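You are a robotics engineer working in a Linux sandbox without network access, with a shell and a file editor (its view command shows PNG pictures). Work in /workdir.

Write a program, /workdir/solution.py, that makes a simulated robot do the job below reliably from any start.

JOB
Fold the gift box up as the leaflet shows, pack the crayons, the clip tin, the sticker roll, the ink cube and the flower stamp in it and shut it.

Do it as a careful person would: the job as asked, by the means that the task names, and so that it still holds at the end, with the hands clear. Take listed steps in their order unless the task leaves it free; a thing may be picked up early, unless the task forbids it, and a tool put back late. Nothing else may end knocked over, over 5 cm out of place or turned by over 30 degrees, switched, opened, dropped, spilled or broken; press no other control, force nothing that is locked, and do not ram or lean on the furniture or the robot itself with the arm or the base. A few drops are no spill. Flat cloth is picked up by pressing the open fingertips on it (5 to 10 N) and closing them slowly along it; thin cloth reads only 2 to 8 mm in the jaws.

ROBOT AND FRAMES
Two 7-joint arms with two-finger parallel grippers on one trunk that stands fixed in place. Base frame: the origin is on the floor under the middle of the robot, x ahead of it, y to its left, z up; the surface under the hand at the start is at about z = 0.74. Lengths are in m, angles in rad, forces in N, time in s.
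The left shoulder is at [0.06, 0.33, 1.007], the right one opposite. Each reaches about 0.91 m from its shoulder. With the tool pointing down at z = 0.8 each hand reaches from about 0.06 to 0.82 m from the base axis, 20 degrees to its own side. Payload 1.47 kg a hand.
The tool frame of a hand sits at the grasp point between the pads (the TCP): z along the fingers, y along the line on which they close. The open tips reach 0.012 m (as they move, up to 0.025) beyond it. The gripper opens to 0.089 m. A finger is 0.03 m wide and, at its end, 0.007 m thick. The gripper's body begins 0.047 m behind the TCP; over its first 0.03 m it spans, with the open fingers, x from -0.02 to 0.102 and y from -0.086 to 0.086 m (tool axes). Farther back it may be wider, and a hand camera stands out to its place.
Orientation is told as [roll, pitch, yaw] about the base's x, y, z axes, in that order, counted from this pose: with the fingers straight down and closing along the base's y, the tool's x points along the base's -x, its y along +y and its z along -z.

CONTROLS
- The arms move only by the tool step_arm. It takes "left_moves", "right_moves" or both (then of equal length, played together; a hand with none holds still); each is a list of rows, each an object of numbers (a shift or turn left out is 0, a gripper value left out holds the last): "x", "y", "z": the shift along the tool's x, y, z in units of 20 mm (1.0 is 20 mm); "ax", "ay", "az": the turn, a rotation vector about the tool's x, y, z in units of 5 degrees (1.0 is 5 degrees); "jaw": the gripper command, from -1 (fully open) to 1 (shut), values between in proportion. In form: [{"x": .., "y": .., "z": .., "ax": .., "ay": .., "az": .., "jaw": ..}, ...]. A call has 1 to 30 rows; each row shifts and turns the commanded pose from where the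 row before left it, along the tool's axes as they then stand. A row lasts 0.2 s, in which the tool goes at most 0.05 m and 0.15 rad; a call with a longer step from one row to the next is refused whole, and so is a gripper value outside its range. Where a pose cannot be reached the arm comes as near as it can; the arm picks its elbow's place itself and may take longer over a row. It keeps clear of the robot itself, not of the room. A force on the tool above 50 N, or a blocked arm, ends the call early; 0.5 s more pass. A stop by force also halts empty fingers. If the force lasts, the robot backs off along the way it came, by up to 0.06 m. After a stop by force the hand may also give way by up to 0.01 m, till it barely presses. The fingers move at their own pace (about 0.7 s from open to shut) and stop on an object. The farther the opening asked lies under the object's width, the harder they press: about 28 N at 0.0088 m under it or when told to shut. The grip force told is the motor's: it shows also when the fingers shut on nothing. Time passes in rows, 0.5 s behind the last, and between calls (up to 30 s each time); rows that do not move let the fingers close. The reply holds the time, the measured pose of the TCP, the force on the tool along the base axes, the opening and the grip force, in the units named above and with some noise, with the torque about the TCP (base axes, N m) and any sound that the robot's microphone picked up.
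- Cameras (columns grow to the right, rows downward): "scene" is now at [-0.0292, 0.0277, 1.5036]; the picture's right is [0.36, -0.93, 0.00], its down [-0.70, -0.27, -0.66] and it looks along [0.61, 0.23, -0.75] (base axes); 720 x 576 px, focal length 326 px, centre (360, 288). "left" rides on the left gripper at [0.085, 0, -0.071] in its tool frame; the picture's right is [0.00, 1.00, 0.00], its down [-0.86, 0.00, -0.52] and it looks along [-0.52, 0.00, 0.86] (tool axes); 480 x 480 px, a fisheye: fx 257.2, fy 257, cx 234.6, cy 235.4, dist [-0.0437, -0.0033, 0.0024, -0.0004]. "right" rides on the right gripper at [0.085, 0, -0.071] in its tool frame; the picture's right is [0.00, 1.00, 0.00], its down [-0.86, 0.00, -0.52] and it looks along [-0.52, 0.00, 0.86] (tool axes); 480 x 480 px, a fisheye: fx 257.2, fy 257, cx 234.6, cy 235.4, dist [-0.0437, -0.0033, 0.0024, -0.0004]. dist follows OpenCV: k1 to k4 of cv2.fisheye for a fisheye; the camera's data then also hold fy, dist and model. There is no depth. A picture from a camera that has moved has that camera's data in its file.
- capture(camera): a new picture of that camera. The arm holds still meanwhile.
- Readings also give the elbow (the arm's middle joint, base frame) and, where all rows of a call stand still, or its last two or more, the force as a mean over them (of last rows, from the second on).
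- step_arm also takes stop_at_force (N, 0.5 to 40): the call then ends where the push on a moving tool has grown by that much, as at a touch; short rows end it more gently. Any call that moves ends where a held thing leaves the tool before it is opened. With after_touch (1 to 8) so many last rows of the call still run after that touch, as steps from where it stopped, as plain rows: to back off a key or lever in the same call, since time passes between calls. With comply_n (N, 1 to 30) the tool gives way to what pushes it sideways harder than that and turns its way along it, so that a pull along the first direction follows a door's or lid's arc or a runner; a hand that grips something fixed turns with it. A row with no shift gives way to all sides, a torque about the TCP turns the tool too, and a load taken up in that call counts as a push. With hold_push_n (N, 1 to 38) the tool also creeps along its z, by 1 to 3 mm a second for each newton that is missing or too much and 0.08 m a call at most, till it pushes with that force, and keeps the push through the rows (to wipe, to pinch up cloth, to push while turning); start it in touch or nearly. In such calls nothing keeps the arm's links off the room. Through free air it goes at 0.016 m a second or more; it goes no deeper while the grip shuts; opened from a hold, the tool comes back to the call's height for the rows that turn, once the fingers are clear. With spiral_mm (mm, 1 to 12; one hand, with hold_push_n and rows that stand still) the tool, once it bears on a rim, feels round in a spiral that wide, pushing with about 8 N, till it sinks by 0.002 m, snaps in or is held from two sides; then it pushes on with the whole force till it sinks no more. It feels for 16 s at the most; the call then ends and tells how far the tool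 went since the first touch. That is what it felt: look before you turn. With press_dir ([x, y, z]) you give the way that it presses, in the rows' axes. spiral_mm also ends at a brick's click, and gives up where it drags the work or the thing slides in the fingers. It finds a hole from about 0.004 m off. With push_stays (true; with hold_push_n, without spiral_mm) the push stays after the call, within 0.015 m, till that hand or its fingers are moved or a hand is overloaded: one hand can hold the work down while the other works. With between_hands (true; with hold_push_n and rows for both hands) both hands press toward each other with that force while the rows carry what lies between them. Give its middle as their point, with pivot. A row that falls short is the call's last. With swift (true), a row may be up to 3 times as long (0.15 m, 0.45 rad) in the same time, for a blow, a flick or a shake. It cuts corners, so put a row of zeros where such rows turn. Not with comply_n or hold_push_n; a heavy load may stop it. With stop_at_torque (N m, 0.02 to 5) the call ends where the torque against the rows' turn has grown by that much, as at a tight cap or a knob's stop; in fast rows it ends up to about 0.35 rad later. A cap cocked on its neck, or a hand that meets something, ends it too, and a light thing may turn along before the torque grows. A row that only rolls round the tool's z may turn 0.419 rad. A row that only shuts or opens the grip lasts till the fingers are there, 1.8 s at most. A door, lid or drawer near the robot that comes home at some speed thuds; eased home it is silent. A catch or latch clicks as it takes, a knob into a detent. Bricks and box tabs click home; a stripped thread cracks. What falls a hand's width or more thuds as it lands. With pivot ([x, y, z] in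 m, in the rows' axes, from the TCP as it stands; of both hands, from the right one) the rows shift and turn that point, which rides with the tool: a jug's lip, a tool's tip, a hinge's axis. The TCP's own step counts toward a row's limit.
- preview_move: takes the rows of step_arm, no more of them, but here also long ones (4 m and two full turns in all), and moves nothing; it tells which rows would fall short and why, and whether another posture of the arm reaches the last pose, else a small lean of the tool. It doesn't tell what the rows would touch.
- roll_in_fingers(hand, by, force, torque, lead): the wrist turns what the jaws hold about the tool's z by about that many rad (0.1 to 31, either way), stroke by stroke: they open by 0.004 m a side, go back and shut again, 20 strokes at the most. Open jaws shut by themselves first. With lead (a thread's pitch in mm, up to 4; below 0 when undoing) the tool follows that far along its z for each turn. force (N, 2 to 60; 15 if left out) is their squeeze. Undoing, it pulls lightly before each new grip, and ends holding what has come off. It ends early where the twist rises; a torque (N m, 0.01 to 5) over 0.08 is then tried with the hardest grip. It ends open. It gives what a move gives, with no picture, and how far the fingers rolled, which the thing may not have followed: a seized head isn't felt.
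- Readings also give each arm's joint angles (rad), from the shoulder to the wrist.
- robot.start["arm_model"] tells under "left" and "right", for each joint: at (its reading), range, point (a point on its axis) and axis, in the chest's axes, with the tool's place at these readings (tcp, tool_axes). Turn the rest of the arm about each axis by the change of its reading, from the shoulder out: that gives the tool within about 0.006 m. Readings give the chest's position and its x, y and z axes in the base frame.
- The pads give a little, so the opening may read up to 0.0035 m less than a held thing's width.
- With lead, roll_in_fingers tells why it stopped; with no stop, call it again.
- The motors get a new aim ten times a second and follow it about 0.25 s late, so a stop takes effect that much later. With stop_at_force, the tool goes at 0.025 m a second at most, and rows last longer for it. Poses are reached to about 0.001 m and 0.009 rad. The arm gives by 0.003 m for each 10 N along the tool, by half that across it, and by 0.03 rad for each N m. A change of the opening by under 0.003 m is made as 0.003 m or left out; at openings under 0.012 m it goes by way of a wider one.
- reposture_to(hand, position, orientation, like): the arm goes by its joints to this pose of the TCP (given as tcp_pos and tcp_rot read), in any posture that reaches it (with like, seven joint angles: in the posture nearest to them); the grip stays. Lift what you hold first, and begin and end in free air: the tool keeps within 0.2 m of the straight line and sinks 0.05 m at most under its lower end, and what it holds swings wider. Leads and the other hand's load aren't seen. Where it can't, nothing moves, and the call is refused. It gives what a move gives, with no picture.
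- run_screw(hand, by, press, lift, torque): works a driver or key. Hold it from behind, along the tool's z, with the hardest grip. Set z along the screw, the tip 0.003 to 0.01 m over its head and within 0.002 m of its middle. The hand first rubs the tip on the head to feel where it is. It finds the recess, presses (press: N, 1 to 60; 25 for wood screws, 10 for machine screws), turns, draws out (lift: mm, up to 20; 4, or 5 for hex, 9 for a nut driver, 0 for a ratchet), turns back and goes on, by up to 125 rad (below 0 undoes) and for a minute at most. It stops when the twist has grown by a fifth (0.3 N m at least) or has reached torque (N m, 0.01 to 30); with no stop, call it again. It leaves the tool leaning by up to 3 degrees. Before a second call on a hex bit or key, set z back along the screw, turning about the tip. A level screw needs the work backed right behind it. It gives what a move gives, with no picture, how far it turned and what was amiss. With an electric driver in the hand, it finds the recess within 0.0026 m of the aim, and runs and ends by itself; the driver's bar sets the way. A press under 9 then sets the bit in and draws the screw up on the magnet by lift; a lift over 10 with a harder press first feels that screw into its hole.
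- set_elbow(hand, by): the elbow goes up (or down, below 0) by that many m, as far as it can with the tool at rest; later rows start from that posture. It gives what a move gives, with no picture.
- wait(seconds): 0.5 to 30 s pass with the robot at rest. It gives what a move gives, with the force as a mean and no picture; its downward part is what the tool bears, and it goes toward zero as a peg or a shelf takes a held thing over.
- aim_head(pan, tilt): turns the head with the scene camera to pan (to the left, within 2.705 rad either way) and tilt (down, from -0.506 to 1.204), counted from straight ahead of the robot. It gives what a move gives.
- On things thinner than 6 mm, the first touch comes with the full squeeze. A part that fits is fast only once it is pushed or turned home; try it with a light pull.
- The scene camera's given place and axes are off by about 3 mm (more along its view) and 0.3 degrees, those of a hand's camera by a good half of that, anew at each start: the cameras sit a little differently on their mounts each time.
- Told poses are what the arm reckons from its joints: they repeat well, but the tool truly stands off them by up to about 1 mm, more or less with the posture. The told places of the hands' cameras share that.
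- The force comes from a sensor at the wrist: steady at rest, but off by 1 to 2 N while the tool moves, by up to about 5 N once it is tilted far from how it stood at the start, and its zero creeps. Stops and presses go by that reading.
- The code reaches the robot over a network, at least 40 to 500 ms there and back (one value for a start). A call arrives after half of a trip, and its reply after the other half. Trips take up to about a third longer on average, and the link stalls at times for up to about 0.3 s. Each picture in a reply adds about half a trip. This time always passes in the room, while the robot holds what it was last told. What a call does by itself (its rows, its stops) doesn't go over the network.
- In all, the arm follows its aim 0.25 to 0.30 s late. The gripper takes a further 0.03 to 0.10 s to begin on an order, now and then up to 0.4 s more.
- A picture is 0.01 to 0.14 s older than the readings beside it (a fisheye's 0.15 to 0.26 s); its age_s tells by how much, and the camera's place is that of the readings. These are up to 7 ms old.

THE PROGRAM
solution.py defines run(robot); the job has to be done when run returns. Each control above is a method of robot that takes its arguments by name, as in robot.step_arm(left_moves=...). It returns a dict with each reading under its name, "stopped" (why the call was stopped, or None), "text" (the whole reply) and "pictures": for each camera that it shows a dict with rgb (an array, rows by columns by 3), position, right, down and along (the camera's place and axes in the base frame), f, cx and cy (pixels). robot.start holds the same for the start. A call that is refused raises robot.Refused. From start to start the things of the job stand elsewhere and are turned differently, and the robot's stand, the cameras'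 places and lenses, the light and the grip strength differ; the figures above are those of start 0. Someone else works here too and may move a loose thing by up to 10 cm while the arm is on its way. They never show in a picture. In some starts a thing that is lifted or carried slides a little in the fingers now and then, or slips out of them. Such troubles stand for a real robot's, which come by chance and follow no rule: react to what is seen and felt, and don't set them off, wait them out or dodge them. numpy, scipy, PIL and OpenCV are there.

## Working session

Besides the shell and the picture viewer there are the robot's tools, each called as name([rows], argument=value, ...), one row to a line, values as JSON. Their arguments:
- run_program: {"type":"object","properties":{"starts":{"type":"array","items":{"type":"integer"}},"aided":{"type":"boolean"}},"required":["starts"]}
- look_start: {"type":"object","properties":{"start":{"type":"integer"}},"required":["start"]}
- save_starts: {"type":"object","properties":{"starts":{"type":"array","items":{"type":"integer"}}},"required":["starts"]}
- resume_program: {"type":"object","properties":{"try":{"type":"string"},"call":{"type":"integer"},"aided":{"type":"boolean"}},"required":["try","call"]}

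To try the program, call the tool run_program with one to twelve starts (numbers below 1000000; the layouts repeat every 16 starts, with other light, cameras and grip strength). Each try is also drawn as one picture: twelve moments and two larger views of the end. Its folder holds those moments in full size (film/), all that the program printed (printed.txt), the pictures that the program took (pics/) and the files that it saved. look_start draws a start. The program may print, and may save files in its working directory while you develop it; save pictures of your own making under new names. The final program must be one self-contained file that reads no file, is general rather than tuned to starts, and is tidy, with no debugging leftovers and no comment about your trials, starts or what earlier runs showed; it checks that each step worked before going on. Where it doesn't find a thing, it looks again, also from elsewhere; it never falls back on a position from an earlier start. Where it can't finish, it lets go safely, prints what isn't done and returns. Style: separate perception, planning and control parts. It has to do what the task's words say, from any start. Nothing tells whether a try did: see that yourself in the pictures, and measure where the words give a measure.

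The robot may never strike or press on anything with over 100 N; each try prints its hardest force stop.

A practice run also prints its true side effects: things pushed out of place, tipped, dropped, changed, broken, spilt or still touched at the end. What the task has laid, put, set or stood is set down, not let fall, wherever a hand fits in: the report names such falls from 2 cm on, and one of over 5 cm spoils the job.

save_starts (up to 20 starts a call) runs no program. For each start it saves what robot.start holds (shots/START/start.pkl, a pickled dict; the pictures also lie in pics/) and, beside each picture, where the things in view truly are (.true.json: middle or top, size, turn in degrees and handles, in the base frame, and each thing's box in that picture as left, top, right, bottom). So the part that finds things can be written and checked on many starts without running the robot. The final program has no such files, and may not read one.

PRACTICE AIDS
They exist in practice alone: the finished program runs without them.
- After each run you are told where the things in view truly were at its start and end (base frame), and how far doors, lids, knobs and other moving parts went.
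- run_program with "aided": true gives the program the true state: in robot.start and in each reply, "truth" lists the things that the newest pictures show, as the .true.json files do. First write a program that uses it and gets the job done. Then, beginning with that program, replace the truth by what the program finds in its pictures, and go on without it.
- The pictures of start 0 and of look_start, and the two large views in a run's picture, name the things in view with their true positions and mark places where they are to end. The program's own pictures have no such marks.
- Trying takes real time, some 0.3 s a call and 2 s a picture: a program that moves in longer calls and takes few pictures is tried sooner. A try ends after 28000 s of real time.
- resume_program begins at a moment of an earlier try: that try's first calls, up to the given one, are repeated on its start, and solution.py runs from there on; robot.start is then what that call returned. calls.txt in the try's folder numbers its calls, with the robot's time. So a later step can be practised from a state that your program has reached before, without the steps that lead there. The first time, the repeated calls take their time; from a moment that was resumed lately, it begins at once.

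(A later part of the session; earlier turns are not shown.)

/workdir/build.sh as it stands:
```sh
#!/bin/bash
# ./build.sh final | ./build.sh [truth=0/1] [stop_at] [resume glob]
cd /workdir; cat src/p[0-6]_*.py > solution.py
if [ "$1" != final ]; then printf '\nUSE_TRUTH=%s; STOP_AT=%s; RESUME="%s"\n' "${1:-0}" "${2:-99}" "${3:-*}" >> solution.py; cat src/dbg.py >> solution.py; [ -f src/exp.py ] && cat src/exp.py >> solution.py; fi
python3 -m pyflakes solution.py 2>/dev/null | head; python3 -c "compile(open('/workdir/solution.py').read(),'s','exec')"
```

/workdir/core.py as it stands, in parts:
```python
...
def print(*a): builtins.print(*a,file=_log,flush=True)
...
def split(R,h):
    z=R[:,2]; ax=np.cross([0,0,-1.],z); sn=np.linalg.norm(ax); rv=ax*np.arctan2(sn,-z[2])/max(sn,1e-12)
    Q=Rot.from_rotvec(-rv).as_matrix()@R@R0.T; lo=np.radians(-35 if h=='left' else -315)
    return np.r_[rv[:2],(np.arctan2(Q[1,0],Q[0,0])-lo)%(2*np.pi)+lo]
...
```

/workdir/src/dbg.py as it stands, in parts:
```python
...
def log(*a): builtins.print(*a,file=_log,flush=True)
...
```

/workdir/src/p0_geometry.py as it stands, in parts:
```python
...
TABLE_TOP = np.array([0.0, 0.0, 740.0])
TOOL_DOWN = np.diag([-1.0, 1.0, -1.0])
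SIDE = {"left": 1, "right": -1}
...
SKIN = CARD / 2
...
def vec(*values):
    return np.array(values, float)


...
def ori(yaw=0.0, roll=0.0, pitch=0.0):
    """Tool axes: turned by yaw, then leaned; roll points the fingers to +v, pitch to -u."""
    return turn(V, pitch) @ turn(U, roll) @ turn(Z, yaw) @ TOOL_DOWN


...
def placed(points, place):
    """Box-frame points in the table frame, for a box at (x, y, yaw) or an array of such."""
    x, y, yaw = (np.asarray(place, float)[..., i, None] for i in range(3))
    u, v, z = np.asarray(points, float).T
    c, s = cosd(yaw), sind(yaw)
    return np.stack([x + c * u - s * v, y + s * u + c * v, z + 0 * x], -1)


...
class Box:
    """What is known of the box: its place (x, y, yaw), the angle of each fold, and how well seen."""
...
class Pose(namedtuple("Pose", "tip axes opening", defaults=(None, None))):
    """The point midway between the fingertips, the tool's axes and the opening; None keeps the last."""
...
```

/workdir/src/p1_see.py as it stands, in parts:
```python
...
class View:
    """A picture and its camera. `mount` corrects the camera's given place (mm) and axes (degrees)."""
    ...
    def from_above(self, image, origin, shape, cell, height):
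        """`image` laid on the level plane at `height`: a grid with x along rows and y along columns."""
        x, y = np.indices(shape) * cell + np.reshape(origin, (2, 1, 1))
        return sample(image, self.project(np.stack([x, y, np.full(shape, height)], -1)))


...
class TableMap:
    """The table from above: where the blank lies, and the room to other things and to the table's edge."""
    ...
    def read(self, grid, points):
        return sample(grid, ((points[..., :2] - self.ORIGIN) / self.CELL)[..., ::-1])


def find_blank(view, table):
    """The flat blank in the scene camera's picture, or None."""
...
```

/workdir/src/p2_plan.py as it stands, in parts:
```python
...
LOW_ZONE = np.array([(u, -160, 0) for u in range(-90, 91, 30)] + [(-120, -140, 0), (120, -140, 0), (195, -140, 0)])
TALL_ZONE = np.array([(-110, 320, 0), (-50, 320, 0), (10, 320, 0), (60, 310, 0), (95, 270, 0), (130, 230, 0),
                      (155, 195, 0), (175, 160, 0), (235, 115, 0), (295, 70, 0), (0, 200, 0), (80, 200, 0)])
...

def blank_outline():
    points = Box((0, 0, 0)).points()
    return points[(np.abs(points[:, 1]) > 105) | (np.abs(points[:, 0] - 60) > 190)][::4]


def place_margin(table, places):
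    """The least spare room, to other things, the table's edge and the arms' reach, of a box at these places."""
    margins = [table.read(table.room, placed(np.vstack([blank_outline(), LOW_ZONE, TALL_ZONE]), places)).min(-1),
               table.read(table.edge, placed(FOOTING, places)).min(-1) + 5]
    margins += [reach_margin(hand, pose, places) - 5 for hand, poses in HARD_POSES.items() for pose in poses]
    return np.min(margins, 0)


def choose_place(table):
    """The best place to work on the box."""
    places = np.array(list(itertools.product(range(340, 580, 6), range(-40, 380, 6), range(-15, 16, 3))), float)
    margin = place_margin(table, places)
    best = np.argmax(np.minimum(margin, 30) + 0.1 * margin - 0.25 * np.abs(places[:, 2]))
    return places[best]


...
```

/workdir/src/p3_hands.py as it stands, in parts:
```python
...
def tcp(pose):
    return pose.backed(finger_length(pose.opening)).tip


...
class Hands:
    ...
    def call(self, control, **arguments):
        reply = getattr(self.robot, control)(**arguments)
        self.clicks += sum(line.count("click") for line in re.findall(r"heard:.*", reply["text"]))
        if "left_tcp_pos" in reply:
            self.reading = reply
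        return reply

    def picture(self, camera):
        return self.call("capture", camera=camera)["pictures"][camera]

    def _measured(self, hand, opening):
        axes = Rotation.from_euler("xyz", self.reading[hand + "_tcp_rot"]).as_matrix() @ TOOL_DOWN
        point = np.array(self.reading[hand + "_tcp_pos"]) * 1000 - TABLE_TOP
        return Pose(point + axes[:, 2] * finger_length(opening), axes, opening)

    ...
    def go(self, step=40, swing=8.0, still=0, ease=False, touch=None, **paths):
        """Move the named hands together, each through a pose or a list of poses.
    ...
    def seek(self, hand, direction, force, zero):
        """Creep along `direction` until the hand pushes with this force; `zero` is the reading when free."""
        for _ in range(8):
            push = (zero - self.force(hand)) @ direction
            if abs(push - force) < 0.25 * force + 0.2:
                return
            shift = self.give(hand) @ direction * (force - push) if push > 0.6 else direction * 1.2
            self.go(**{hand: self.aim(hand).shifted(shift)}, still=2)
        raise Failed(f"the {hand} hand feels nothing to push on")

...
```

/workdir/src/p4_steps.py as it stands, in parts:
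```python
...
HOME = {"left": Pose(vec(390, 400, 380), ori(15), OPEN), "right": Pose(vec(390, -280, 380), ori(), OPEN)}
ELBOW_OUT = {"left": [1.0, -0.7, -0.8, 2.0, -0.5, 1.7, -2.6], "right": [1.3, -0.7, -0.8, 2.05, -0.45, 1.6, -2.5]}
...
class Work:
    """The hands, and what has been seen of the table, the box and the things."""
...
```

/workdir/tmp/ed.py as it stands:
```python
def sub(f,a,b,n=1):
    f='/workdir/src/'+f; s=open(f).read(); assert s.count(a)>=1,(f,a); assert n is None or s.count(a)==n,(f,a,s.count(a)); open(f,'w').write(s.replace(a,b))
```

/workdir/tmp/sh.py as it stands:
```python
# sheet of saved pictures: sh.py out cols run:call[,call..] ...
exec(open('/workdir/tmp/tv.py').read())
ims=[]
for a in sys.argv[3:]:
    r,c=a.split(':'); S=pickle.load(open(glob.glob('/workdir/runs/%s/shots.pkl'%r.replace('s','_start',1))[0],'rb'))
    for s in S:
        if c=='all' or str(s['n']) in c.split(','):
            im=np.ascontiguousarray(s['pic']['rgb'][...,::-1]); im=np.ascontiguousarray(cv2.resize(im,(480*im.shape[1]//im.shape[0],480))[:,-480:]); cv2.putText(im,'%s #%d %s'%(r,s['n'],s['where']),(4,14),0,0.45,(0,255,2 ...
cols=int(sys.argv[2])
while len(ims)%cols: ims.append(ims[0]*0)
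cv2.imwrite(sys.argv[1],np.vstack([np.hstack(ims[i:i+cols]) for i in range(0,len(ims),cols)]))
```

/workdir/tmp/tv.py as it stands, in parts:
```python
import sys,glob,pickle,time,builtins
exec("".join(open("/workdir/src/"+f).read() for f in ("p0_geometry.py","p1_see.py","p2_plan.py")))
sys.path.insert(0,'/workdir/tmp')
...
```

```bash
cd /workdir; tail -11 runs/051_start15/log.txt | cut -c1-200; echo; tail -13 runs/051_start9/log.txt | cut -c1-200; echo;  grep -n "STEP\|LOOK" runs/051_start1/log.txt | cut -c1-200; tail -22 runs/051_start1/log.txt | cut -c1-200
```

```text
#22 crease_right<crease_sides |l 0.5,96.2,5.5 F 0.1,0.3,0.1 o88.8 |r -0.8,-116.1,3.6 F 0.7,2.3,14.6 o0.0 |  box 0,-0 y0 t0
#23 seek<crease_right |l 0.3,96.1,4.9 F 0.2,0.1,0.2 o88.8 |r -0.7,-116.2,3.6 F 0.7,2.3,14.6 o0.0 |  box 0,-0 y0 t0
#24 seek<crease_right |l 0.7,96.4,4.1 F 0.6,0.1,0.8 o88.8 |r -0.7,-116.2,3.6 F 0.7,2.3,14.6 o0.0 |  box 0,-0 y0 t0
#25 seek<crease_right |l 0.6,96.5,4.0 F 0.4,-0.2,2.4 o88.8 |r -0.7,-116.2,3.6 F 0.6,2.3,14.6 o0.0 |  box 0,-0 y0 t0
#26 seek<crease_right |l 0.7,96.4,4.0 F 0.6,-0.1,2.5 o88.8 |r -0.7,-116.2,3.6 F 0.6,2.3,14.6 o0.0 |  box 0,-0 y0 t0
#27 seek<crease_right |l 0.4,96.5,4.1 F -0.2,0.3,0.5 o88.8 |r -0.7,-116.2,3.6 F 0.6,2.2,14.7 o0.0 |  box 0,-0 y0 t0
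#28 seek<crease_right |l 1.2,96.5,4.0 F -0.1,-0.1,2.3 o88.8 |r -0.7,-116.2,3.6 F 0.7,2.3,14.7 o0.0 |  box 0,-0 y0 t0
#29 seek<crease_right |l 1.1,96.4,4.0 F 0.2,-0.1,2.4 o88.8 |r -0.7,-116.2,3.6 F 0.6,2.1,14.7 o0.0 |  box 0,-0 y0 t0
#30 seek<crease_right |l 1.1,96.4,4.0 F 0.2,-0.1,2.5 o88.8 |r -0.7,-116.2,3.6 F 0.6,2.1,14.6 o0.0 |  box 0,-0 y0 t0
== TROUBLE crease the side flaps Failed('the left hand feels nothing to push on')
== END calls 30 t=55

  LOOK fold the right ears in views 2 err [-0.4  0.9 -0. ] sup 0.87 SR 82/81(0.1) eRF 81/81(0.8) eRB 88/87(0.9) 2.6s
== STEP 5 fold and latch the front wall from call 88 t=205
#89 raise_front<fold_front |r -54.3,-114.8,140.6 F -0.1,-0.1,0.2 o12.1 | SL=90 SR=81 eLB=89 eLF=82 eRB=87 eRF=81 box -0,0 y-0 t0
#90 raise_front<fold_front |r -63.4,-109.4,130.2 F -0.1,-0.2,0.6 o0.0 | SL=90 SR=81 eLB=89 eLF=82 eRB=87 eRF=81 box 0,0 y0 t0
#91 raise_front<fold_front |l 14.0,91.6,28.5 F -0.9,-0.3,2.7 o2.9 |r -184.1,6.3,71.9 F -0.8,0.4,-0.5 o0.0 | B=11 SL=90 eLB=89 eLF=82 eRF=81 box 3,-0 y0 t12
#92 raise_front<fold_front |r -161.8,6.6,27.0 F -1.7,-0.6,-0.8 o0.0 | B=11 SL=90 eLB=89 eLF=82 eRF=81 box 3,-0 y0 t11
#93 raise_front<fold_front |l 11.1,92.3,16.0 F 2.3,0.1,3.2 o3.2 |r -78.0,4.1,85.0 F -0.9,-0.2,0.9 o0.0 | F=88 I=5 SL=90 SR=79 T=6 eLB=89 eLF=90 eRF=89 box 2,0 y0 t0
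#94 roll_over<fold_front |l 11.6,92.3,16.0 F 1.4,-0.2,6.8 o3.2 |r -55.3,1.5,62.0 F 0.8,0.9,6.2 o40.9 | F=91 I=17 SL=90 SR=79 T=45 eLB=89 eLF=94 eRF=98 box 4,0 y1 t0
#95 roll_over<fold_front |l 11.4,92.3,16.0 F 2.8,0.2,3.6 o3.2 |r -58.5,4.2,24.4 F -1.7,-2.0,16.7 o37.6 | F=90 I=18 SL=90 SR=81 T=54 eLB=89 eLF=90 eRF=97 box 3,0 y1 t0
#96 roll_over<fold_front |l 11.4,92.1,16.0 F 2.4,-0.4,4.8 o3.2 |r -61.2,4.1,22.5 F 1.6,2.3,11.1 o37.6 | F=90 I=22 SL=90 SR=82 T=58 eLB=89 eLF=90 eRF=98 box 3,0 y1 t0
#97 roll_over<fold_front |l 11.4,91.9,16.0 F 2.5,-0.7,4.9 o3.2 |r -71.2,3.8,21.9 F -0.9,1.4,9.2 o36.7 | F=74 I=21 SL=90 SR=81 T=67 eLB=89 eLF=89 eRF=86 box 3,0 y1 t0
== TROUBLE fold and latch the front wall Failed('the right hand has not got hold of the doubled front wall')
== END calls 97 t=234

1:== STEP 0 lay the box out from call 0 t=0
23:  LOOK FAILED lay the box out
33:  LOOK lay the box out views 3 err [ 1.7 -0.3 -0.4] sup 0.98 2.7s mount [ 1.8  2.1 -3.7  0.  -0.2  0.2]
43:  LOOK lay the box out views 3 err [ 0.7 -0.  -0.4] sup 0.99 0.9s mount [ 1.5  1.4 -3.8 -0.1 -0.2  0.2]
44:== STEP 1 crease the side flaps from call 49 t=113
62:  LOOK crease the side flaps views 2 err [ 0.9 -0.2 -0.2] sup 0.99 SL 46/46(1.0) SR 21/22(1.0) 0.5s
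63:== STEP 2 fold the side walls up from call 68 t=157
81:  LOOK fold the side walls up views 2 err [ 0.9 -0.7 -0.3] sup 0.97 SL 83/83(1.0) SR 83/82(0.9) eLF -34/-34(1.0) eLB -35/-34(1.0) eRF -31/-31(0.5) eRB -31/-31(0.9) 0.6s
82:== STEP 3 fold the left ears in from call 87 t=199
96:  LOOK fold the left ears in views 2 err [ 1.  -0.6  0.1] sup 0.96 SL 84/83(1.0) eLF 83/83(0.9) eLB 88/87(0.9) 0.5s
97:== STEP 4 fold the right ears in from call 102 t=234
102:  LOOK fold the right ears in views 1 err [ 1.3 -0.8 -0.1] sup 0.94 0.3s
112:  LOOK fold the right ears in views 2 err [ 1.4 -0.7 -0.1] sup 0.93 SR 84/83(1.0) eRF 83/83(0.8) eRB 87/86(1.0) 0.6s
113:== STEP 5 fold and latch the front wall from call 118 t=271
#104 hold_left_wall<fold_right_ears |l 9.7,92.5,14.5 F 0.3,-0.5,-0.2 o35.1 | SL=83 SR=82 eLB=87 eLF=83 box 0,0 y0 t0
#105 hold_left_wall<fold_right_ears |l 9.7,92.5,14.4 F 0.3,-0.3,-0.2 o2.9 | SL=90 SR=82 eLB=87 eLF=83 box -1,1 y-0 t0
#106 look<fold_right_ears |r -1.1,-149.0,200.5 F -0.3,0.1,0.6 o88.4 | SL=90 SR=82 eLB=87 eLF=83 box -1,1 y-0 t0
  LOOK fold the right ears in views 1 err [ 1.3 -0.8 -0.1] sup 0.94 0.3s
#108 crimp_ear<crimp_ears |r -75.3,-146.3,9.6 F -0.3,-0.0,0.6 o0.0 | SL=90 SR=82 eLB=87 eLF=83 eRF=-31 box 0,0 y0 t0
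#109 crimp_ear<crimp_ears |l 10.8,93.0,14.4 F 2.3,2.2,-0.1 o3.1 |r -48.2,-83.9,11.8 F -2.8,-2.0,0.8 o16.1 | SL=90 SR=93 eLB=87 eLF=83 eRF=160 box 2,1 y1 t0
#110 crimp_ear<crimp_ears |r -94.2,-89.8,74.4 F -0.3,0.3,0.3 o43.9 | SL=90 SR=83 eLB=87 eLF=83 eRF=83 box -1,-0 y0 t0
#111 crimp_ear<crimp_ears |r 72.9,-144.2,15.8 F -2.7,0.3,14.5 o0.0 | SL=90 SR=83 eLB=87 eLF=83 eRB=-31 box -1,-0 y0 t0
#112 crimp_ear<crimp_ears |r 45.3,-85.4,12.6 F 0.7,-2.1,0.5 o13.5 | SL=90 SR=91 eLB=87 eLF=83 eRB=164 eRF=83 box -2,1 y-0 t0
#113 crimp_ear<crimp_ears |r 90.9,-89.5,74.8 F 0.1,-0.3,0.3 o43.7 | SL=90 SR=83 eLB=87 eLF=83 eRB=86 box -1,-0 y0 t0
#114 fold_right_ears<f |r 91.0,-89.2,104.4 F -0.5,-0.3,0.2 o43.9 | SL=90 SR=83 eLB=87 eLF=83 eRB=86 box -1,-0 y0 t0
#115 look<fold_right_ears |r -51.7,-119.2,181.6 F -0.1,-0.1,0.7 o88.9 | SL=90 eLB=87 eLF=83 eRB=86 eRF=83 box -1,-0 y-0 t0
#117 look<fold_right_ears |r -0.9,-149.1,201.0 F -0.7,-0.2,0.5 o88.9 | SL=90 eLB=87 eLF=83 eRB=86 eRF=83 box -1,-0 y-0 t0
  LOOK fold the right ears in views 2 err [ 1.4 -0.7 -0.1] sup 0.93 SR 84/83(1.0) eRF 83/83(0.8) eRB 87/86(1.0) 0.6s
== STEP 5 fold and latch the front wall from call 118 t=271
#119 raise_front<fold_front |r -53.1,-114.0,141.0 F -0.7,-0.3,0.4 o12.5 | SL=90 SR=83 eLB=87 eLF=83 eRB=86 eRF=83 box 0,0 y0 t0
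#120 raise_front<fold_front |r -61.6,-108.7,131.4 F 0.0,-0.1,0.5 o0.0 | SL=90 SR=83 eLB=87 eLF=83 eRB=86 eRF=83 box 0,0 y0 t0
#121 raise_front<fold_front |l 14.0,91.6,24.6 F 0.2,-0.4,1.4 o2.9 |r -132.7,-38.9,97.2 F -0.1,-0.2,1.0 o0.0 | B=8 SL=90 eLB=87 eLF=83 eRB=85 eRF=83 box 2,-0 y0 t9
    !! right hand out of reach, approached as far as the arm can: row 4 (row 4: joint 3, 7 at its end (1 is at the shoulder); short by 0.037 m and 0.122 rad)
    joints [1.23, 0.34, -0.63, 2.225, 0.384, 0.824, 0.218] [-2.059, 0.496, 3.063, 2.967, -0.489, 0.347, 3.056]
== TROUBLE fold and latch the front wall Failed('a pose is out of reach')
== END calls 121 t=282
```

```bash
cd /workdir && sed 's/ L \[.*\] e\(\[.*\]\) R / R /' runs/051_start5/joints.txt | awk 'NR<14 || NR%5==0' | cut -c1-140; tail -2 runs/051_start5/joints.txt
```

```text
#1 survey<lay_out R [-1.71, 0.8, 2.4, 1.97, -0.52, 1.79, -2.4] e[0.07, -0.52, 1.24]
#2 reposture<survey R [-1.71, 0.8, 2.39, 1.96, -0.52, 1.79, -2.4] e[0.07, -0.52, 1.24]
#3 reposture<survey R [1.25, -0.7, -0.69, 1.98, -0.43, 1.72, -2.52] e[0.04, -0.49, 1.26]
#4 survey<lay_out R [1.25, -0.7, -0.69, 1.98, -0.43, 1.72, -2.52] e[0.04, -0.49, 1.26]
#6 lay_out<f R [2.85, -0.37, -2.07, 2.38, 0.03, 0.29, -2.47] e[0.2, -0.32, 1.27]
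#8 press<slide R [3.06, -0.55, -2.34, 2.37, -0.26, 0.12, -2.3] e[0.25, -0.31, 1.24]
#9 press<slide R [3.06, -0.56, -2.35, 2.38, -0.26, 0.1, -2.3] e[0.25, -0.31, 1.24]
#10 slide<lay_out R [3.05, -0.6, -2.32, 2.36, -0.73, 0.1, -1.85] e[0.26, -0.31, 1.23]
#11 lift<slide R [2.72, -0.55, -1.92, 2.38, -0.6, 0.31, -1.93] e[0.23, -0.35, 1.25]
#12 lay_out<f R [2.72, -0.55, -1.92, 2.38, -0.6, 0.31, -1.93] e[0.23, -0.35, 1.25]
#13 look<lay_out R [2.83, -0.29, -1.89, 1.97, -0.2, 0.86, 0.98] e[0.17, -0.31, 1.28]
#15 look<lay_out R [2.85, -0.64, -1.8, 1.92, -0.64, 0.82, -0.12] e[0.25, -0.33, 1.24]
#17 look<lay_out R [2.37, -0.93, -1.32, 2.28, -0.96, 0.99, -1.46] e[0.26, -0.45, 1.19]
#20 press<pin R [2.69, -1.0, -1.95, 2.29, -1.51, 0.52, -1.21] e[0.31, -0.4, 1.15]
#25 seek<crease_right R [2.69, -1.02, -1.96, 2.29, -1.55, 0.5, -1.19] e[0.31, -0.4, 1.14]
#30 crease_left<crease_sides R [2.68, -1.01, -1.96, 2.3, -1.54, 0.5, -1.2] e[0.31, -0.4, 1.15]
#35 crease_sides<f R [2.45, -0.93, -1.69, 2.4, -1.28, 0.61, -1.36] e[0.28, -0.44, 1.18]
#42 press<pin R [2.32, -1.03, -1.65, 2.49, -1.41, 0.59, -1.32] e[0.27, -0.48, 1.15]
#47 pin<fold_side R [2.96, -1.05, -1.78, 1.95, -1.2, 0.95, -1.32] e[0.32, -0.33, 1.14]
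#52 fold_side<fold_sides R [3.01, -1.13, -1.92, 1.96, -1.35, 0.83, -1.26] e[0.34, -0.32, 1.12]
#59 pin<fold_left_ears R [2.97, -1.06, -1.77, 1.94, -1.21, 0.97, -1.32] e[0.33, -0.32, 1.14]
#64 crimp_ear<crimp_ears R [3.0, -1.14, -1.91, 1.96, -1.36, 0.86, -1.26] e[0.34, -0.32, 1.11]
#69 fold_left_ears<f R [2.95, -1.05, -1.74, 1.95, -1.19, 0.99, -1.33] e[0.32, -0.33, 1.14]
#76 hold_left_wall<fold_right_ears R [2.42, -1.07, -1.3, 2.26, -1.08, 1.11, -1.4] e[0.28, -0.46, 1.16]
#79 crimp_ear<crimp_ears L [0.95, 0.02, -0.8, 2.66, 0.03, 0.47, -0.05] e[0.12, 0.32, 1.3] R [2.75, -1.01, -1.76, 2.37, -1.36, 0.9, -1.07] e[0.31, -0.38, 1.15]
#80 crimp_ear<crimp_ears L [0.95, 0.02, -0.8, 2.66, 0.04, 0.47, -0.05] e[0.11, 0.32, 1.3] R [3.06, -1.46, -1.6, 2.02, -1.49, 1.49, -1.03] e[0.36, -0.3, 1.04]
```

```bash
cd /workdir && head -44 runs/051_start1/log.txt | grep -v "reposture" | cut -c1-170; grep "look<" runs/051_start9/log.txt | cut -c1-80; python3 tmp/sh.py tmp/a.png 3 051s1:5,7,14
```

```text
== STEP 0 lay the box out from call 0 t=0
#1 survey<lay_out |l 390.7,399.5,380.2 F -0.1,-0.2,0.4 o88.9 |r 389.5,-280.3,379.7 F -0.1,0.2,0.5 o88.9 |  box 454,232 y-23 t0
#4 survey<lay_out |  box 454,232 y-23 t0
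  FIND crayons 0.83 [569. -61.  69.] err [-3.  4.] 1 z [0.744, 0.762] tilt 0
  FIND clip tin 0.67 [439.  27.   0.] err [-4.  4.] -7 z [0.744, 0.762] tilt 0
  FIND sticker roll 0.71 [483. -82.   0.] err [-4.  3.] 3 z [0.744, 0.763] tilt 0
  FIND ink cube 0.85 [410. -59.  69.] err [-6.  3.] 3 z [0.744, 0.763] tilt 0
  FIND flower stamp 0.79 [509.   5.  81.] err [-5.  4.] 1 z [0.744, 0.764] tilt 0
#6 lay_out<f |l -0.7,113.7,74.9 F 0.3,0.0,0.6 o0.0 |r -1.4,-113.5,76.7 F 0.0,-0.1,0.6 o0.0 |  box 6,-1 y0 t0
#8 press<slide |l -0.7,114.0,6.1 F 0.3,0.1,0.0 o0.0 |r -1.4,-113.6,7.0 F 0.0,-0.5,0.3 o0.0 |  box 6,-1 y0 t0
#9 press<slide |l -0.9,114.0,4.1 F 1.0,-1.1,7.8 o0.0 |r -1.5,-114.3,4.1 F -0.2,0.0,8.3 o0.0 |  box 6,-1 y-0 t0
#10 slide<lay_out |l 13.0,-189.0,4.2 F 0.1,6.1,11.4 o0.0 |r 63.2,-413.0,1.8 F -7.1,2.1,14.0 o0.0 |  box -9,-81 y11 t0
#11 slide<lay_out |l 12.0,-205.9,4.0 F -0.1,4.8,10.9 o0.0 |r 81.0,-423.9,1.7 F -7.1,-0.5,15.1 o0.0 |  box -10,-85 y12 t0
#12 lift<slide |l 11.1,-205.3,73.4 F 0.5,0.2,0.2 o0.0 |r 80.2,-423.4,72.0 F 0.1,-0.1,0.5 o0.0 |  box -10,-85 y12 t0
#13 lay_out<f |l -20.7,230.8,149.9 F 0.4,0.3,0.2 o0.0 |  box -5,185 y-2 t0
#14 look<lay_out |r 39.7,-89.7,220.3 F -0.0,-0.4,0.8 o88.9 |  box -5,185 y-2 t0
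#16 look<lay_out |r 44.8,-52.1,195.5 F -0.2,-0.0,0.3 o88.9 |  box -5,185 y-2 t0
#18 look<lay_out |r -0.4,-149.4,200.7 F -0.1,-0.6,0.8 o88.9 |  box -5,185 y-2 t0
#20 look<lay_out |r -50.6,-120.1,180.6 F -0.2,-0.2,0.6 o88.9 |  box -5,185 y-2 t0
#22 look<lay_out |r -0.8,-149.8,250.3 F -0.4,-0.1,0.7 o88.9 |  box -5,185 y-2 t0
  LOOK FAILED lay the box out
#24 lay_out<f |l -0.3,114.5,75.4 F 0.8,-0.5,0.1 o0.0 |r -1.4,-112.8,76.9 F -0.1,-0.4,0.5 o0.0 |  box 0,0 y0 t0
#26 press<slide |l -0.4,114.7,6.0 F 0.2,0.1,-0.5 o0.0 |r -1.1,-112.8,7.3 F -0.4,-0.3,0.8 o0.0 |  box 0,0 y0 t0
#27 press<slide |l -0.2,114.5,4.1 F 2.4,-1.9,8.1 o0.0 |r -1.0,-113.8,4.1 F -0.5,-0.8,8.0 o0.0 |  box 0,0 y-0 t0
#28 slide<lay_out |l 10.3,-105.7,4.1 F 3.6,4.3,9.5 o0.0 |r 16.5,-335.4,1.6 F -5.0,2.0,9.4 o0.0 |  box 3,-83 y4 t0
#29 lift<slide |l 9.5,-105.6,73.8 F 0.3,-0.1,-0.1 o0.0 |r 15.6,-335.0,73.2 F -0.2,-0.5,0.9 o0.0 |  box 3,-83 y5 t0
#30 lay_out<f |l -20.4,230.3,149.9 F 0.0,-0.3,0.0 o0.0 |  box -6,103 y2 t0
#31 look<lay_out |r 38.9,-89.0,220.4 F -0.4,-0.4,0.6 o88.4 |  box -6,103 y2 t0
#33 look<lay_out |r 44.3,-50.7,195.7 F 0.0,0.0,0.8 o88.4 |  box -6,103 y2 t0
#35 look<lay_out |r -1.0,-149.3,200.6 F -0.9,0.3,0.9 o88.4 |  box -6,103 y2 t0
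  LOOK lay the box out views 3 err [ 1.7 -0.3 -0.4] sup 0.98 2.7s mount [ 1.8  2.1 -3.7  0.  -0.2  0.2]
#37 lay_out<f |l -0.5,115.0,74.8 F 0.4,-0.4,-0.2 o0.0 |r -1.9,-112.8,75.8 F -0.2,-0.0,1.2 o0.0 |  box 0,0 y0 t0
#39 press<slide |l -0.3,115.0,6.1 F 0.4,0.0,-0.1 o0.0 |r -1.2,-112.6,7.1 F -0.2,-0.0,0.2 o0.0 |  box 0,0 y0 t0
#40 press<slide |l -0.4,114.8,4.1 F 0.5,-1.9,8.5 o0.0 |r -1.7,-112.9,4.3 F -0.2,0.5,6.3 o0.0 |  box 0,0 y0 t0
#41 slide<lay_out |l 10.4,-7.2,4.0 F 4.4,0.6,9.7 o0.0 |r -6.0,-238.3,1.9 F 1.4,0.4,4.2 o0.0 |  box -3,-88 y2 t0
#42 lift<slide |l 9.8,-6.4,73.4 F 0.6,-0.0,-0.3 o0.0 |r -6.6,-237.9,73.1 F -0.2,-0.2,0.5 o0.0 |  box -3,-88 y2 t0
#43 lay_out<f |l -21.0,229.9,149.5 F -0.5,-0.3,0.2 o0.0 |  box -5,15 y4 t0
#44 look<lay_out |r 39.0,-89.0,220.5 F -0.6,0.0,0.8 o88.9 |  box -5,15 y4 t0
#46 look<lay_out |r 43.7,-51.6,195.9 F -0.3,-0.8,0.8 o88.9 |  box -5,15 y4 t0
#48 look<lay_out |r -1.7,-150.1,200.6 F -0.1,-0.1,0.8 o88.9 |  box -5,15 y4 t0
  LOOK lay the box out views 3 err [ 0.7 -0.  -0.4] sup 0.99 0.9s mount [ 1.5  1.4 -3.8 -0.1 -0.2  0.2]
== STEP 1 crease the side flaps from call 49 t=113
#13 look<lay_out |r 38.2,-89.8,219.4 F -0.1,0.2,0.2 o88.7 |  box 12,3 y-2 t0
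#15 look<lay_out |r 42.8,-52.2,194.2 F 0.2,-0.0,0.4 o88.7 |  box 12,3 y-2 t0
#17 look<lay_out |r -2.2,-150.5,200.2 F 0.0,0.3,0.3 o88.7 |  box 12,3 y-2 t0
#35 look<crease_sides |r 42.7,-52.0,193.3 F 0.1,0.1,-0.1 o88.7 | SL=45 SR=20 box
#37 look<crease_sides |r -2.4,-150.1,200.4 F -0.2,0.2,0.1 o88.7 | SL=45 SR=20 bo
#54 look<fold_sides |r 42.1,-51.6,194.1 F 0.1,0.1,0.1 o88.7 | SL=83 SR=80 eLB=-3
#56 look<fold_sides |r -2.7,-149.6,200.0 F 0.0,0.3,-0.1 o88.7 | SL=83 SR=80 eLB=
#69 look<fold_left_ears |r 41.9,-51.3,194.1 F 0.1,0.3,0.1 o88.7 | SL=82 SR=80 eL
#71 look<fold_left_ears |r -3.6,-149.5,200.1 F 0.3,0.1,0.1 o88.7 | SL=82 SR=80 e
#76 look<fold_right_ears |r -2.7,-150.0,200.3 F 0.5,-0.1,0.1 o88.7 | SL=90 SR=80
#85 look<fold_right_ears |r -52.8,-119.1,180.2 F 0.1,0.2,0.2 o88.7 | SL=90 eLB=8
#87 look<fold_right_ears |r -2.8,-149.3,200.2 F 0.2,-0.0,0.1 o88.7 | SL=90 eLB=8
```

View /workdir/tmp/a.png

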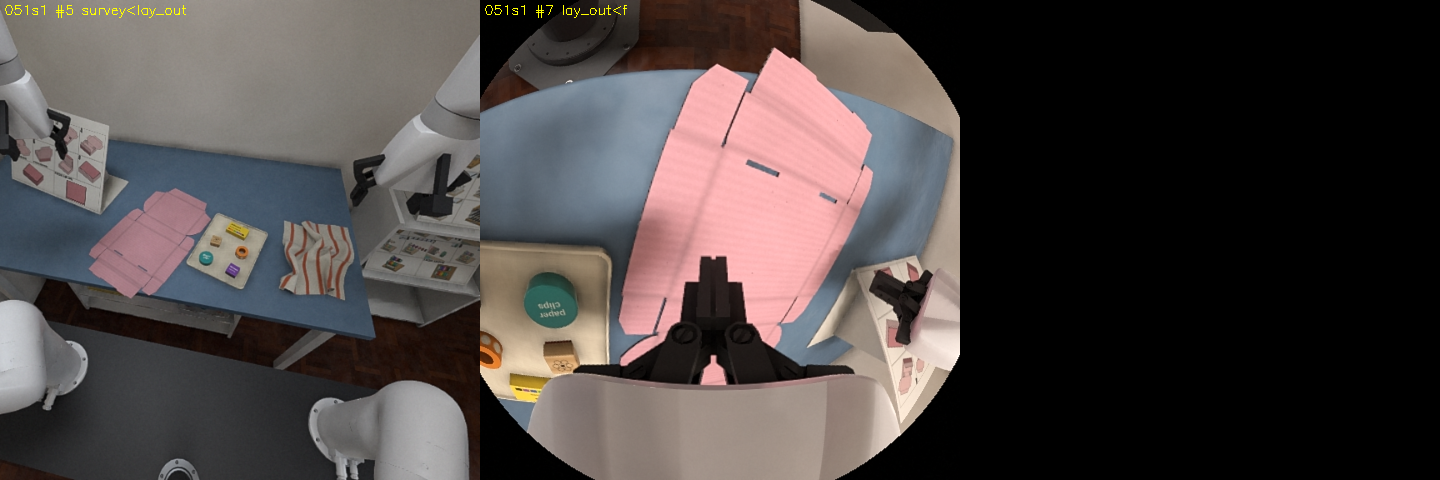

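```bash
cd /workdir && cat > tmp/t8.py <<'E'
exec(open('/workdir/tmp/tv.py').read())
def mapim(v,t,b,g):
    rgb=np.dstack([v.from_above(v.picture['rgb'][...,2-k],t.ORIGIN,t.SHAPE,t.CELL,SKIN) for k in range(3)])
    rgb[t.room<0]=rgb[t.room<0]*0.4+[0,0,150]; rgb[t.edge<0]*=0.4; im=np.ascontiguousarray(np.uint8(rgb))
    for pl,c in ((b.place,(0,255,0)),(g,(0,255,255))):
        for p in placed(np.vstack([blank_outline(),LOW_ZONE,TALL_ZONE]),pl): cv2.circle(im,tuple(np.int32((p[:2]-t.ORIGIN)/4)[::-1].tolist()),1,c,-1)
    return im[::-1,::-1][60:]
if __name__=='__main__':
  ims=[]
  for f in sorted(glob.glob('/workdir/runs/05[01]*/shots.pkl')):
    s=pickle.load(open(f,'rb'))[0]; v=View(s['pic']); t=TableMap(v); b=find_blank(v,t); g=choose_place(t); print(f[14:26],b.place,g,place_margin(t,g[None])); ims.append(mapim(v,t,b,g))
  cv2.imwrite('tmp/a.png',np.vstack([np.hstack(ims[:4]),np.hstack(ims[4:8])]))
E
python3 tmp/t8.py
```

```text
050_start1/s [448.4 235.8 -23.4] [382. -22.  -9.] [4.2]
050_start15/ [591.1 261.7 -27.7] [436. 248.   0.] [29.]
050_start5/s [397.4 178.3  -4.5] [382. 194.  -9.] [9.9]
050_start9/s [612.9 316.6   4.1] [418. 272.   3.] [15.3]
051_start1/s [448.4 235.8 -23.4] [382. -22.  -9.] [4.2]
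051_start15/ [591.1 261.7 -27.6] [436. 248.   0.] [29.]
051_start5/s [397.5 178.4  -4.5] [382. 194.  -9.] [9.9]
051_start9/s [612.9 316.5   4.1] [418. 272.   3.] [15.3]
```

View /workdir/tmp/a.png

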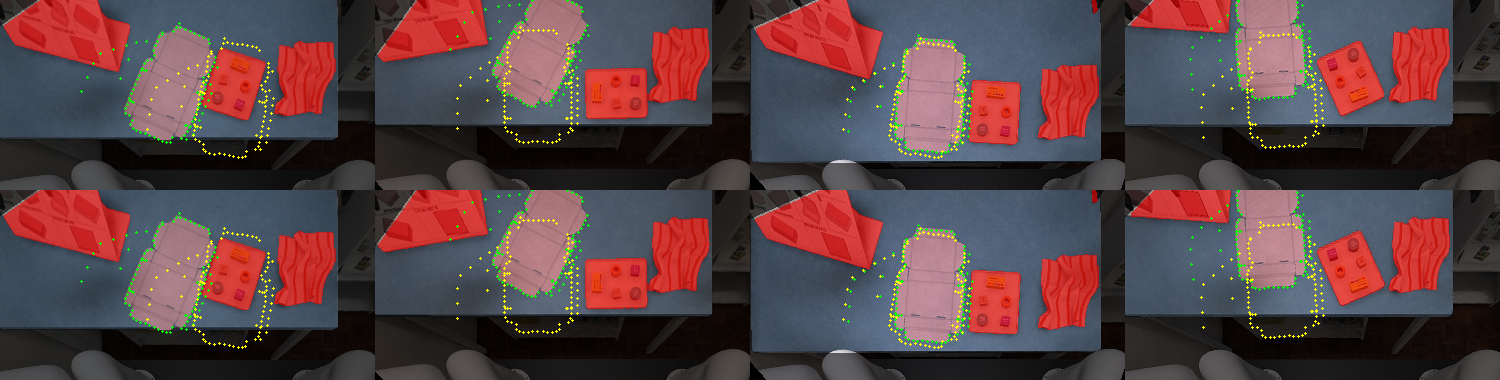

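```bash
cd /workdir && python3 - <<'E'
exec(open('/workdir/tmp/ed.py').read())
sub('p2_plan.py','''def blank_outline():
    points = Box((0, 0, 0)).points()
    return points[(np.abs(points[:, 1]) > 105) | (np.abs(points[:, 0] - 60) > 190)][::4]''','''def blank_outline():
    """Points round the flat blank and along its middle."""
    points = Box((0, 0, 0)).points()
    outer = points[(np.abs(points[:, 1]) > 105) | (np.abs(points[:, 0] - 60) > 190)][::4]
    return np.vstack([outer, np.outer(range(-80, 221, 60), U)])''')
sub('p3_hands.py','if abs(push - force) < 0.25 * force + 0.2:','if 0.7 * force - 0.3 < push < 1.1 * force + 1.5:')
E
python3 tmp/t8.py | head -4
cat > src/exp.py <<'E'
def run(robot):
    w=Work(robot); h=w.hands
    def err(tag):
        out=[]
        for k in SIDE:
            m=h._measured(k,h.aims[k].opening); a=h.aims[k]
            out+=[k[0],tcp(m)-tcp(a),Rotation.from_matrix(m.axes@a.axes.T).as_rotvec()*1000]
        log(tag,*out)
    def tour():
        for dl,dr in ((vec(400,300,200),vec(430,50,200)),(vec(400,350,150),vec(350,-150,150)),(vec(500,350,200),vec(550,-300,150))):
            h.go(left=Pose(dl,ori(15)),right=Pose(dr,ori()),still=1); err('  tour')
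        h.go(**HOME,still=1); err('  home')
    h.go(**HOME,still=1); err('home'); tour()
    log(robot.preview_move(right_moves=[{'x':0}])['text'][:600])
    for k,q in ELBOW_OUT.items():
        a=h.aims[k]; h.call('reposture_to',hand=k,position=((tcp(a)+TABLE_TOP)/1000).tolist(),orientation=Rotation.from_matrix(a.axes@TOOL_DOWN).as_euler('xyz').tolist(),like=q)
    err('repost'); log([l for l in h.reading['text'].split('\n') if ':' not in l or 'command' in l]); tour()
    k='right'; a=h.aims[k]; h.call('reposture_to',hand=k,position=((tcp(a)+TABLE_TOP)/1000).tolist(),orientation=Rotation.from_matrix(a.axes@TOOL_DOWN).as_euler('xyz').tolist(),like=[0.2,-0.5,0,1.9,0,1.5,-2.9]); err('repost'); log(h.reading['right_joint angles']); tour()
E
./build.sh 1
```

```text
050_start1/s [448.4 235.8 -23.4] [388. 266.  -3.] [2.5]
050_start15/ [591.1 261.7 -27.7] [436. 248.   0.] [29.]
050_start5/s [397.4 178.3  -4.5] [382. 194.  -9.] [9.9]
050_start9/s [612.9 316.6   4.1] [418. 272.   3.] [15.3]
```

run_program(starts=[9,1], aided=true)

```text
start 9: the program ran to its end; ended at 43 s after 17 calls; force stops 0; side effects: none; picture: runs/052_start9/film.png
truly, at the start (base frame, m): gift box middle [0.616, 0.32, 0.741], turned -86.0 degrees; crayons middle [0.454, -0.032, 0.753], turned 110.0 degrees; gift box inside top [0.617, 0.32, 0.743], turned -86.0 degrees; clip tin middle [0.609, -0.011, 0.753], turned 124.0 degrees; sticker roll middle [0.503, 0.04, 0.753], turned 114.0 degrees; ink cube middle [0.572, 0.071, 0.753], turned 108.0 degrees; flower stamp middle [0.54, -0.042, 0.754], turned 122.0 degrees; gift box left front ear middle [0.512, 0.426, 0.741], turned to -0.0 degrees (shut 90.0, open 0.0); gift box front wall middle [0.523, 0.314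, 0.741], turned to -0.0 degrees (shut 90.0, open 0.0); gift box wall top middle [0.498, 0.312, 0.741], turned to -0.0 degrees (shut 90.0, open 0.0); gift box inner wall middle [0.473, 0.31, 0.741], turned to 0.0 degrees (shut 90.0, open 0.0); cream goods tray middle [0.522, -0.001, 0.745], turned 114.0 degrees; gift box left side middle [0.607, 0.433, 0.741], turned to 0.0 degrees (shut 90.0, open 0.0); gift box right front ear middle [0.529, 0.201, 0.741], turned to -0.0 degrees (shut 90.0, open 0.0); gift box left back ear middle [0.7, 0.44, 0.741], turned to 0.0 degrees (shut 90.0, open 0.0); gift box back wall middle [0.709, 0.327, 0.741], turned to -0.0 degrees (shut 90.0, open 0.0)
truly, at the end (base frame, m): gift box middle [0.616, 0.32, 0.741], turned -86.0 degrees; crayons middle [0.454, -0.032, 0.753], turned 110.0 degrees; gift box inside top [0.617, 0.32, 0.743], turned -86.0 degrees; clip tin middle [0.609, -0.011, 0.753], turned 124.0 degrees; sticker roll middle [0.503, 0.04, 0.753], turned 114.0 degrees; ink cube middle [0.572, 0.071, 0.753], turned 108.0 degrees; flower stamp middle [0.54, -0.042, 0.754], turned 122.0 degrees; gift box inner wall middle [0.473, 0.31, 0.741], turned to 0.0 degrees (shut 90.0, open 0.0); gift box left front ear middle [0.512, 0.426, 0.741], turned to -0.0 degrees (shut 90.0, open 0.0); gift box wall top middle [0.498, 0.312, 0.741], turned to -0.0 degrees (shut 90.0, open 0.0); gift box front wall middle [0.523, 0.314, 0.741], turned to -0.0 degrees (shut 90.0, open 0.0); rag middle [0.577, -0.267, 0.75], its own corners [[0.436, -0.167, 0.741], [0.438, -0.34, 0.744], [0.723, -0.389, 0.741], [0.712, -0.175, 0.741]], 58% lying open; gift box left side middle [0.607, 0.433, 0.741], turned to 0.0 degrees (shut 90.0, open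 0.0)
truly, parts that move: gift box left front ear turns from 90 (shut) to 0 (open) degrees: -0 at the start, -0 to -0 on the way, -0 at the end; gift box front wall turns from 90 (shut) to 0 (open) degrees: -0 at the start, -0 to -0 on the way, -0 at the end; gift box wall top turns from 90 (shut) to 0 (open) degrees: -0 at the start, -0 to -0 on the way, -0 at the end; gift box inner wall turns from 90 (shut) to 0 (open) degrees: 0 at the start, 0 to 0 on the way, 0 at the end; gift box left side turns from 90 (shut) to 0 (open) degrees: 0 at the start, 0 to 0 on the way, 0 at the end; gift box right front ear turns from 90 (shut) to 0 (open) degrees: -0 at the start, -0 to -0 on the way, -0 at the end; gift box left back ear turns from 90 (shut) to 0 (open) degrees: 0 at the start, 0 to 0 on the way, 0 at the end; gift box back wall turns from 90 (shut) to 0 (open) degrees: -0 at the start, -0 to -0 on the way, -0 at the end

start 1: the program ran to its end; ended at 38 s after 17 calls; force stops 0; side effects: none; picture: runs/052_start1/film.png
truly, at the start (base frame, m): gift box middle [0.454, 0.232, 0.741], turned -113.0 degrees; crayons middle [0.572, -0.065, 0.753], turned -112.0 degrees; gift box inside top [0.455, 0.231, 0.743], turned -113.0 degrees; clip tin middle [0.443, 0.023, 0.753], turned -98.0 degrees; sticker roll middle [0.487, -0.085, 0.753], turned -108.0 degrees; ink cube middle [0.416, -0.062, 0.753], turned -114.0 degrees; flower stamp middle [0.514, 0.001, 0.754], turned -100.0 degrees; cream goods tray middle [0.501, -0.042, 0.745], turned -108.0 degrees; rag middle [0.527, -0.317, 0.75], its own corners [[0.386, -0.217, 0.741], [0.388, -0.391, 0.744], [0.672, -0.44, 0.741], [0.662, -0.225, 0.741]], 58% lying open; gift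 box right back ear middle [0.494, 0.092, 0.741], turned to 0.0 degrees (shut 90.0, open 0.0); gift box right lid wing middle [0.582, 0.064, 0.741], turned to 0.0 degrees (shut 90.0, open 0.0); gift box right side middle [0.409, 0.128, 0.741], turned to 0.0 degrees (shut 90.0, open 0.0); gift box front wall middle [0.368, 0.269, 0.741], turned to -0.0 degrees (shut 90.0, open 0.0); gift box right front ear middle [0.321, 0.166, 0.741], turned to -0.0 degrees (shut 90.0, open 0.0); gift box wall top middle [0.345, 0.279, 0.741], turned to -0.0 degrees (shut 90.0, open 0.0); gift box back wall middle [0.539, 0.195, 0.741], turned to -0.0 degrees (shut 90.0, open 0.0)
truly, at the end (base frame, m): gift box middle [0.454, 0.232, 0.741], turned -113.0 degrees; crayons middle [0.572, -0.065, 0.753], turned -112.0 degrees; gift box inside top [0.455, 0.231, 0.743], turned -113.0 degrees; clip tin middle [0.443, 0.023, 0.753], turned -98.0 degrees; sticker roll middle [0.487, -0.085, 0.753], turned -108.0 degrees; ink cube middle [0.416, -0.062, 0.753], turned -114.0 degrees; flower stamp middle [0.514, 0.001, 0.754], turned -100.0 degrees; gift box left front ear middle [0.411, 0.374, 0.741], turned to -0.0 degrees (shut 90.0, open 0.0); rag middle [0.527, -0.317, 0.75], its own corners [[0.386, -0.217, 0.741], [0.388, -0.391, 0.744], [0.672, -0.44, 0.741], [0.662, -0.225, 0.741]], 58% lying open; gift box left side middle [0.499, 0.336, 0.741], turned to 0.0 degrees (shut 90.0, open 0.0); gift box wall top middle [0.345, 0.279, 0.741], turned to -0.0 degrees (shut 90.0, open 0.0); gift box inner wall middle [0.323, 0.289, 0.741], turned to -0.0 degrees (shut 90.0, open 0.0); gift box front wall middle [0.368, 0.269, 0.741], turned to -0.0 degrees (shut 90.0, open 0.0); gift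 box left back ear middle [0.583, 0.299, 0.741], turned to 0.0 degrees (shut 90.0, open 0.0)
truly, parts that move: gift box right back ear turns from 90 (shut) to 0 (open) degrees: 0 at the start, 0 to 0 on the way, 0 at the end; gift box right lid wing turns from 90 (shut) to 0 (open) degrees: 0 at the start, 0 to 0 on the way, 0 at the end; gift box right side turns from 90 (shut) to 0 (open) degrees: 0 at the start, 0 to 0 on the way, 0 at the end; gift box front wall turns from 90 (shut) to 0 (open) degrees: -0 at the start, -0 to -0 on the way, -0 at the end; gift box right front ear turns from 90 (shut) to 0 (open) degrees: -0 at the start, -0 to -0 on the way, -0 at the end; gift box wall top turns from 90 (shut) to 0 (open) degrees: -0 at the start, -0 to -0 on the way, -0 at the end; gift box back wall turns from 90 (shut) to 0 (open) degrees: -0 at the start, -0 to -0 on the way, -0 at the end; gift box left front ear turns from 90 (shut) to 0 (open) degrees: -0 at the start, -0 to -0 on the way, -0 at the end
```

```bash
cd /workdir && for d in runs/052*; do grep -v "^#" $d/log.txt | cut -c1-200; done
```

```text
home l [-0.5  0.5  0.1] [1.9 0.5 3.2] r [-0.6 -0.7 -0.3] [0. 0. 0.]
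  tour l [-0.4 -0.1  0.1] [3.9 1.  2.2] r [-1.1  0.2 -0.2] [0. 0. 1.]
  tour l [0.3 0.1 0.5] [1.9 0.5 2.2] r [-0.7  0.8  0.2] [2. 0. 0.]
  tour l [0.9 0.2 0.5] [1.9 0.5 2.2] r [-0.2  0.2  0.6] [0. 0. 1.]
  home l [ 0.2  0.4 -0.2] [ 2.2 -0.4  2.2] r [-0.5  0.3  0.5] [ 0. -2.  1.]
every row is in reach
repost l [-0.4 -0.4 -0.1] [ 2.2 -0.4  2.2] r [0.5 0.2 0.2] [-2.  0. -3.]
[]
  tour l [ 0.1  0.3 -0.4] [3.9 1.  2.2] r [ 0.   0.1 -0.2] [-2.  0. -3.]
  tour l [0.3 0.3 0.1] [1.9 0.5 2.2] r [0.2 0.2 0.2] [-0. -2. -3.]
  tour l [ 0.6 -0.4  0.1] [1.9 0.5 2.2] r [0.3 0.7 0.2] [ 1. -2.  0.]
  home l [ 0.   0.  -0.3] [ 2.2 -0.4  2.2] r [0.  0.5 0.5] [ 0. -4.  0.]
repost l [ 0.3 -0.1 -0.4] [3.9 1.  2.2] r [ 0.1 -0.1 -0.1] [-2. -4.  2.]
[0.281, -0.464, -0.093, 2.007, -0.044, 1.593, -2.946]
  tour l [ 0.3  0.2 -0.2] [3.9 1.  2.2] r [ 0.   0.1 -0.3] [ 2.  2. -0.]
  tour l [ 0.3 -0.1 -0.1] [1.9 0.5 2.2] r [ 0.6  0.  -0.3] [ 4.  2. -0.]
  tour l [ 1.4 -0.3  0.1] [3.9 1.  2.2] r [0.4 0.  0.9] [ 2.  2. -0.]
  home l [0.  0.  0.1] [ 2.2 -0.4  2.2] r [-0.1  0.7  0.7] [-2. -4. -2.]
home l [ 0.1 -0.1  0.4] [-3.9 -1.  -3.8] r [-0.5 -0.9  0.6] [0. 0. 2.]
  tour l [0.  0.3 0. ] [-4.4  0.9 -3.8] r [-0.1  0.   0.2] [-0.  2.  4.]
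  tour l [ 1.1  0.3 -0.1] [-4.4  0.9 -3.8] r [ 0.  -0.3  0. ] [0. 0. 2.]
  tour l [1.  0.3 0.1] [-2.4  1.4 -1.8] r [ 0.5 -0.5  0.9] [-0.  2.  2.]
  home l [ 0.6 -0.5 -0.1] [-1.9 -0.5 -1.8] r [ 0.4 -0.3  0.9] [ 1.  2. -0.]
every row is in reach
repost l [ 0.2 -0.3  0.4] [-0.8  2.9  0.2] r [0.3 0.6 0.1] [ 0.  4. -2.]
[]
  tour l [0.4 0.8 0.1] [-0.8  2.9  0.2] r [-0.1  0.1 -0.8] [-2.  4. -2.]
  tour l [0.3 0.2 0.1] [-0.8  2.9  0.2] r [0.  0.1 0.5] [ 2.  2. -2.]
  tour l [ 0.8  0.3 -0.1] [-0.8  2.9  0.2] r [ 0.6 -0.2  0.4] [ 0.  4. -2.]
  home l [ 0.1 -0.3 -0.2] [-0.5  1.9  0.2] r [-0.1  0.2  0.1] [ 0.  2. -2.]
repost l [ 0.1 -0.3 -0.2] [-0.8  2.9  0.2] r [-0.1  0.5 -0.6] [ 4. -2.  0.]
[0.283, -0.464, -0.094, 2.009, -0.04, 1.593, -2.946]
  tour l [ 0.5 -0.2  0.2] [-0.8  2.9  0.2] r [-0.1  0.6 -0.2] [2. 0. 0.]
  tour l [ 0.8 -0.1 -0.4] [-0.8  2.9  0.2] r [0.1 0.  0. ] [ 4. -0. -2.]
  tour l [ 1.4 -0.2  0.3] [-0.5  1.9  0.2] r [0.6 0.2 0.2] [4. 0. 0.]
  home l [ 0.2  0.2 -0.7] [-2.4  1.4  0.2] r [0.2 0.8 0.4] [-2. -2. -0.]
```

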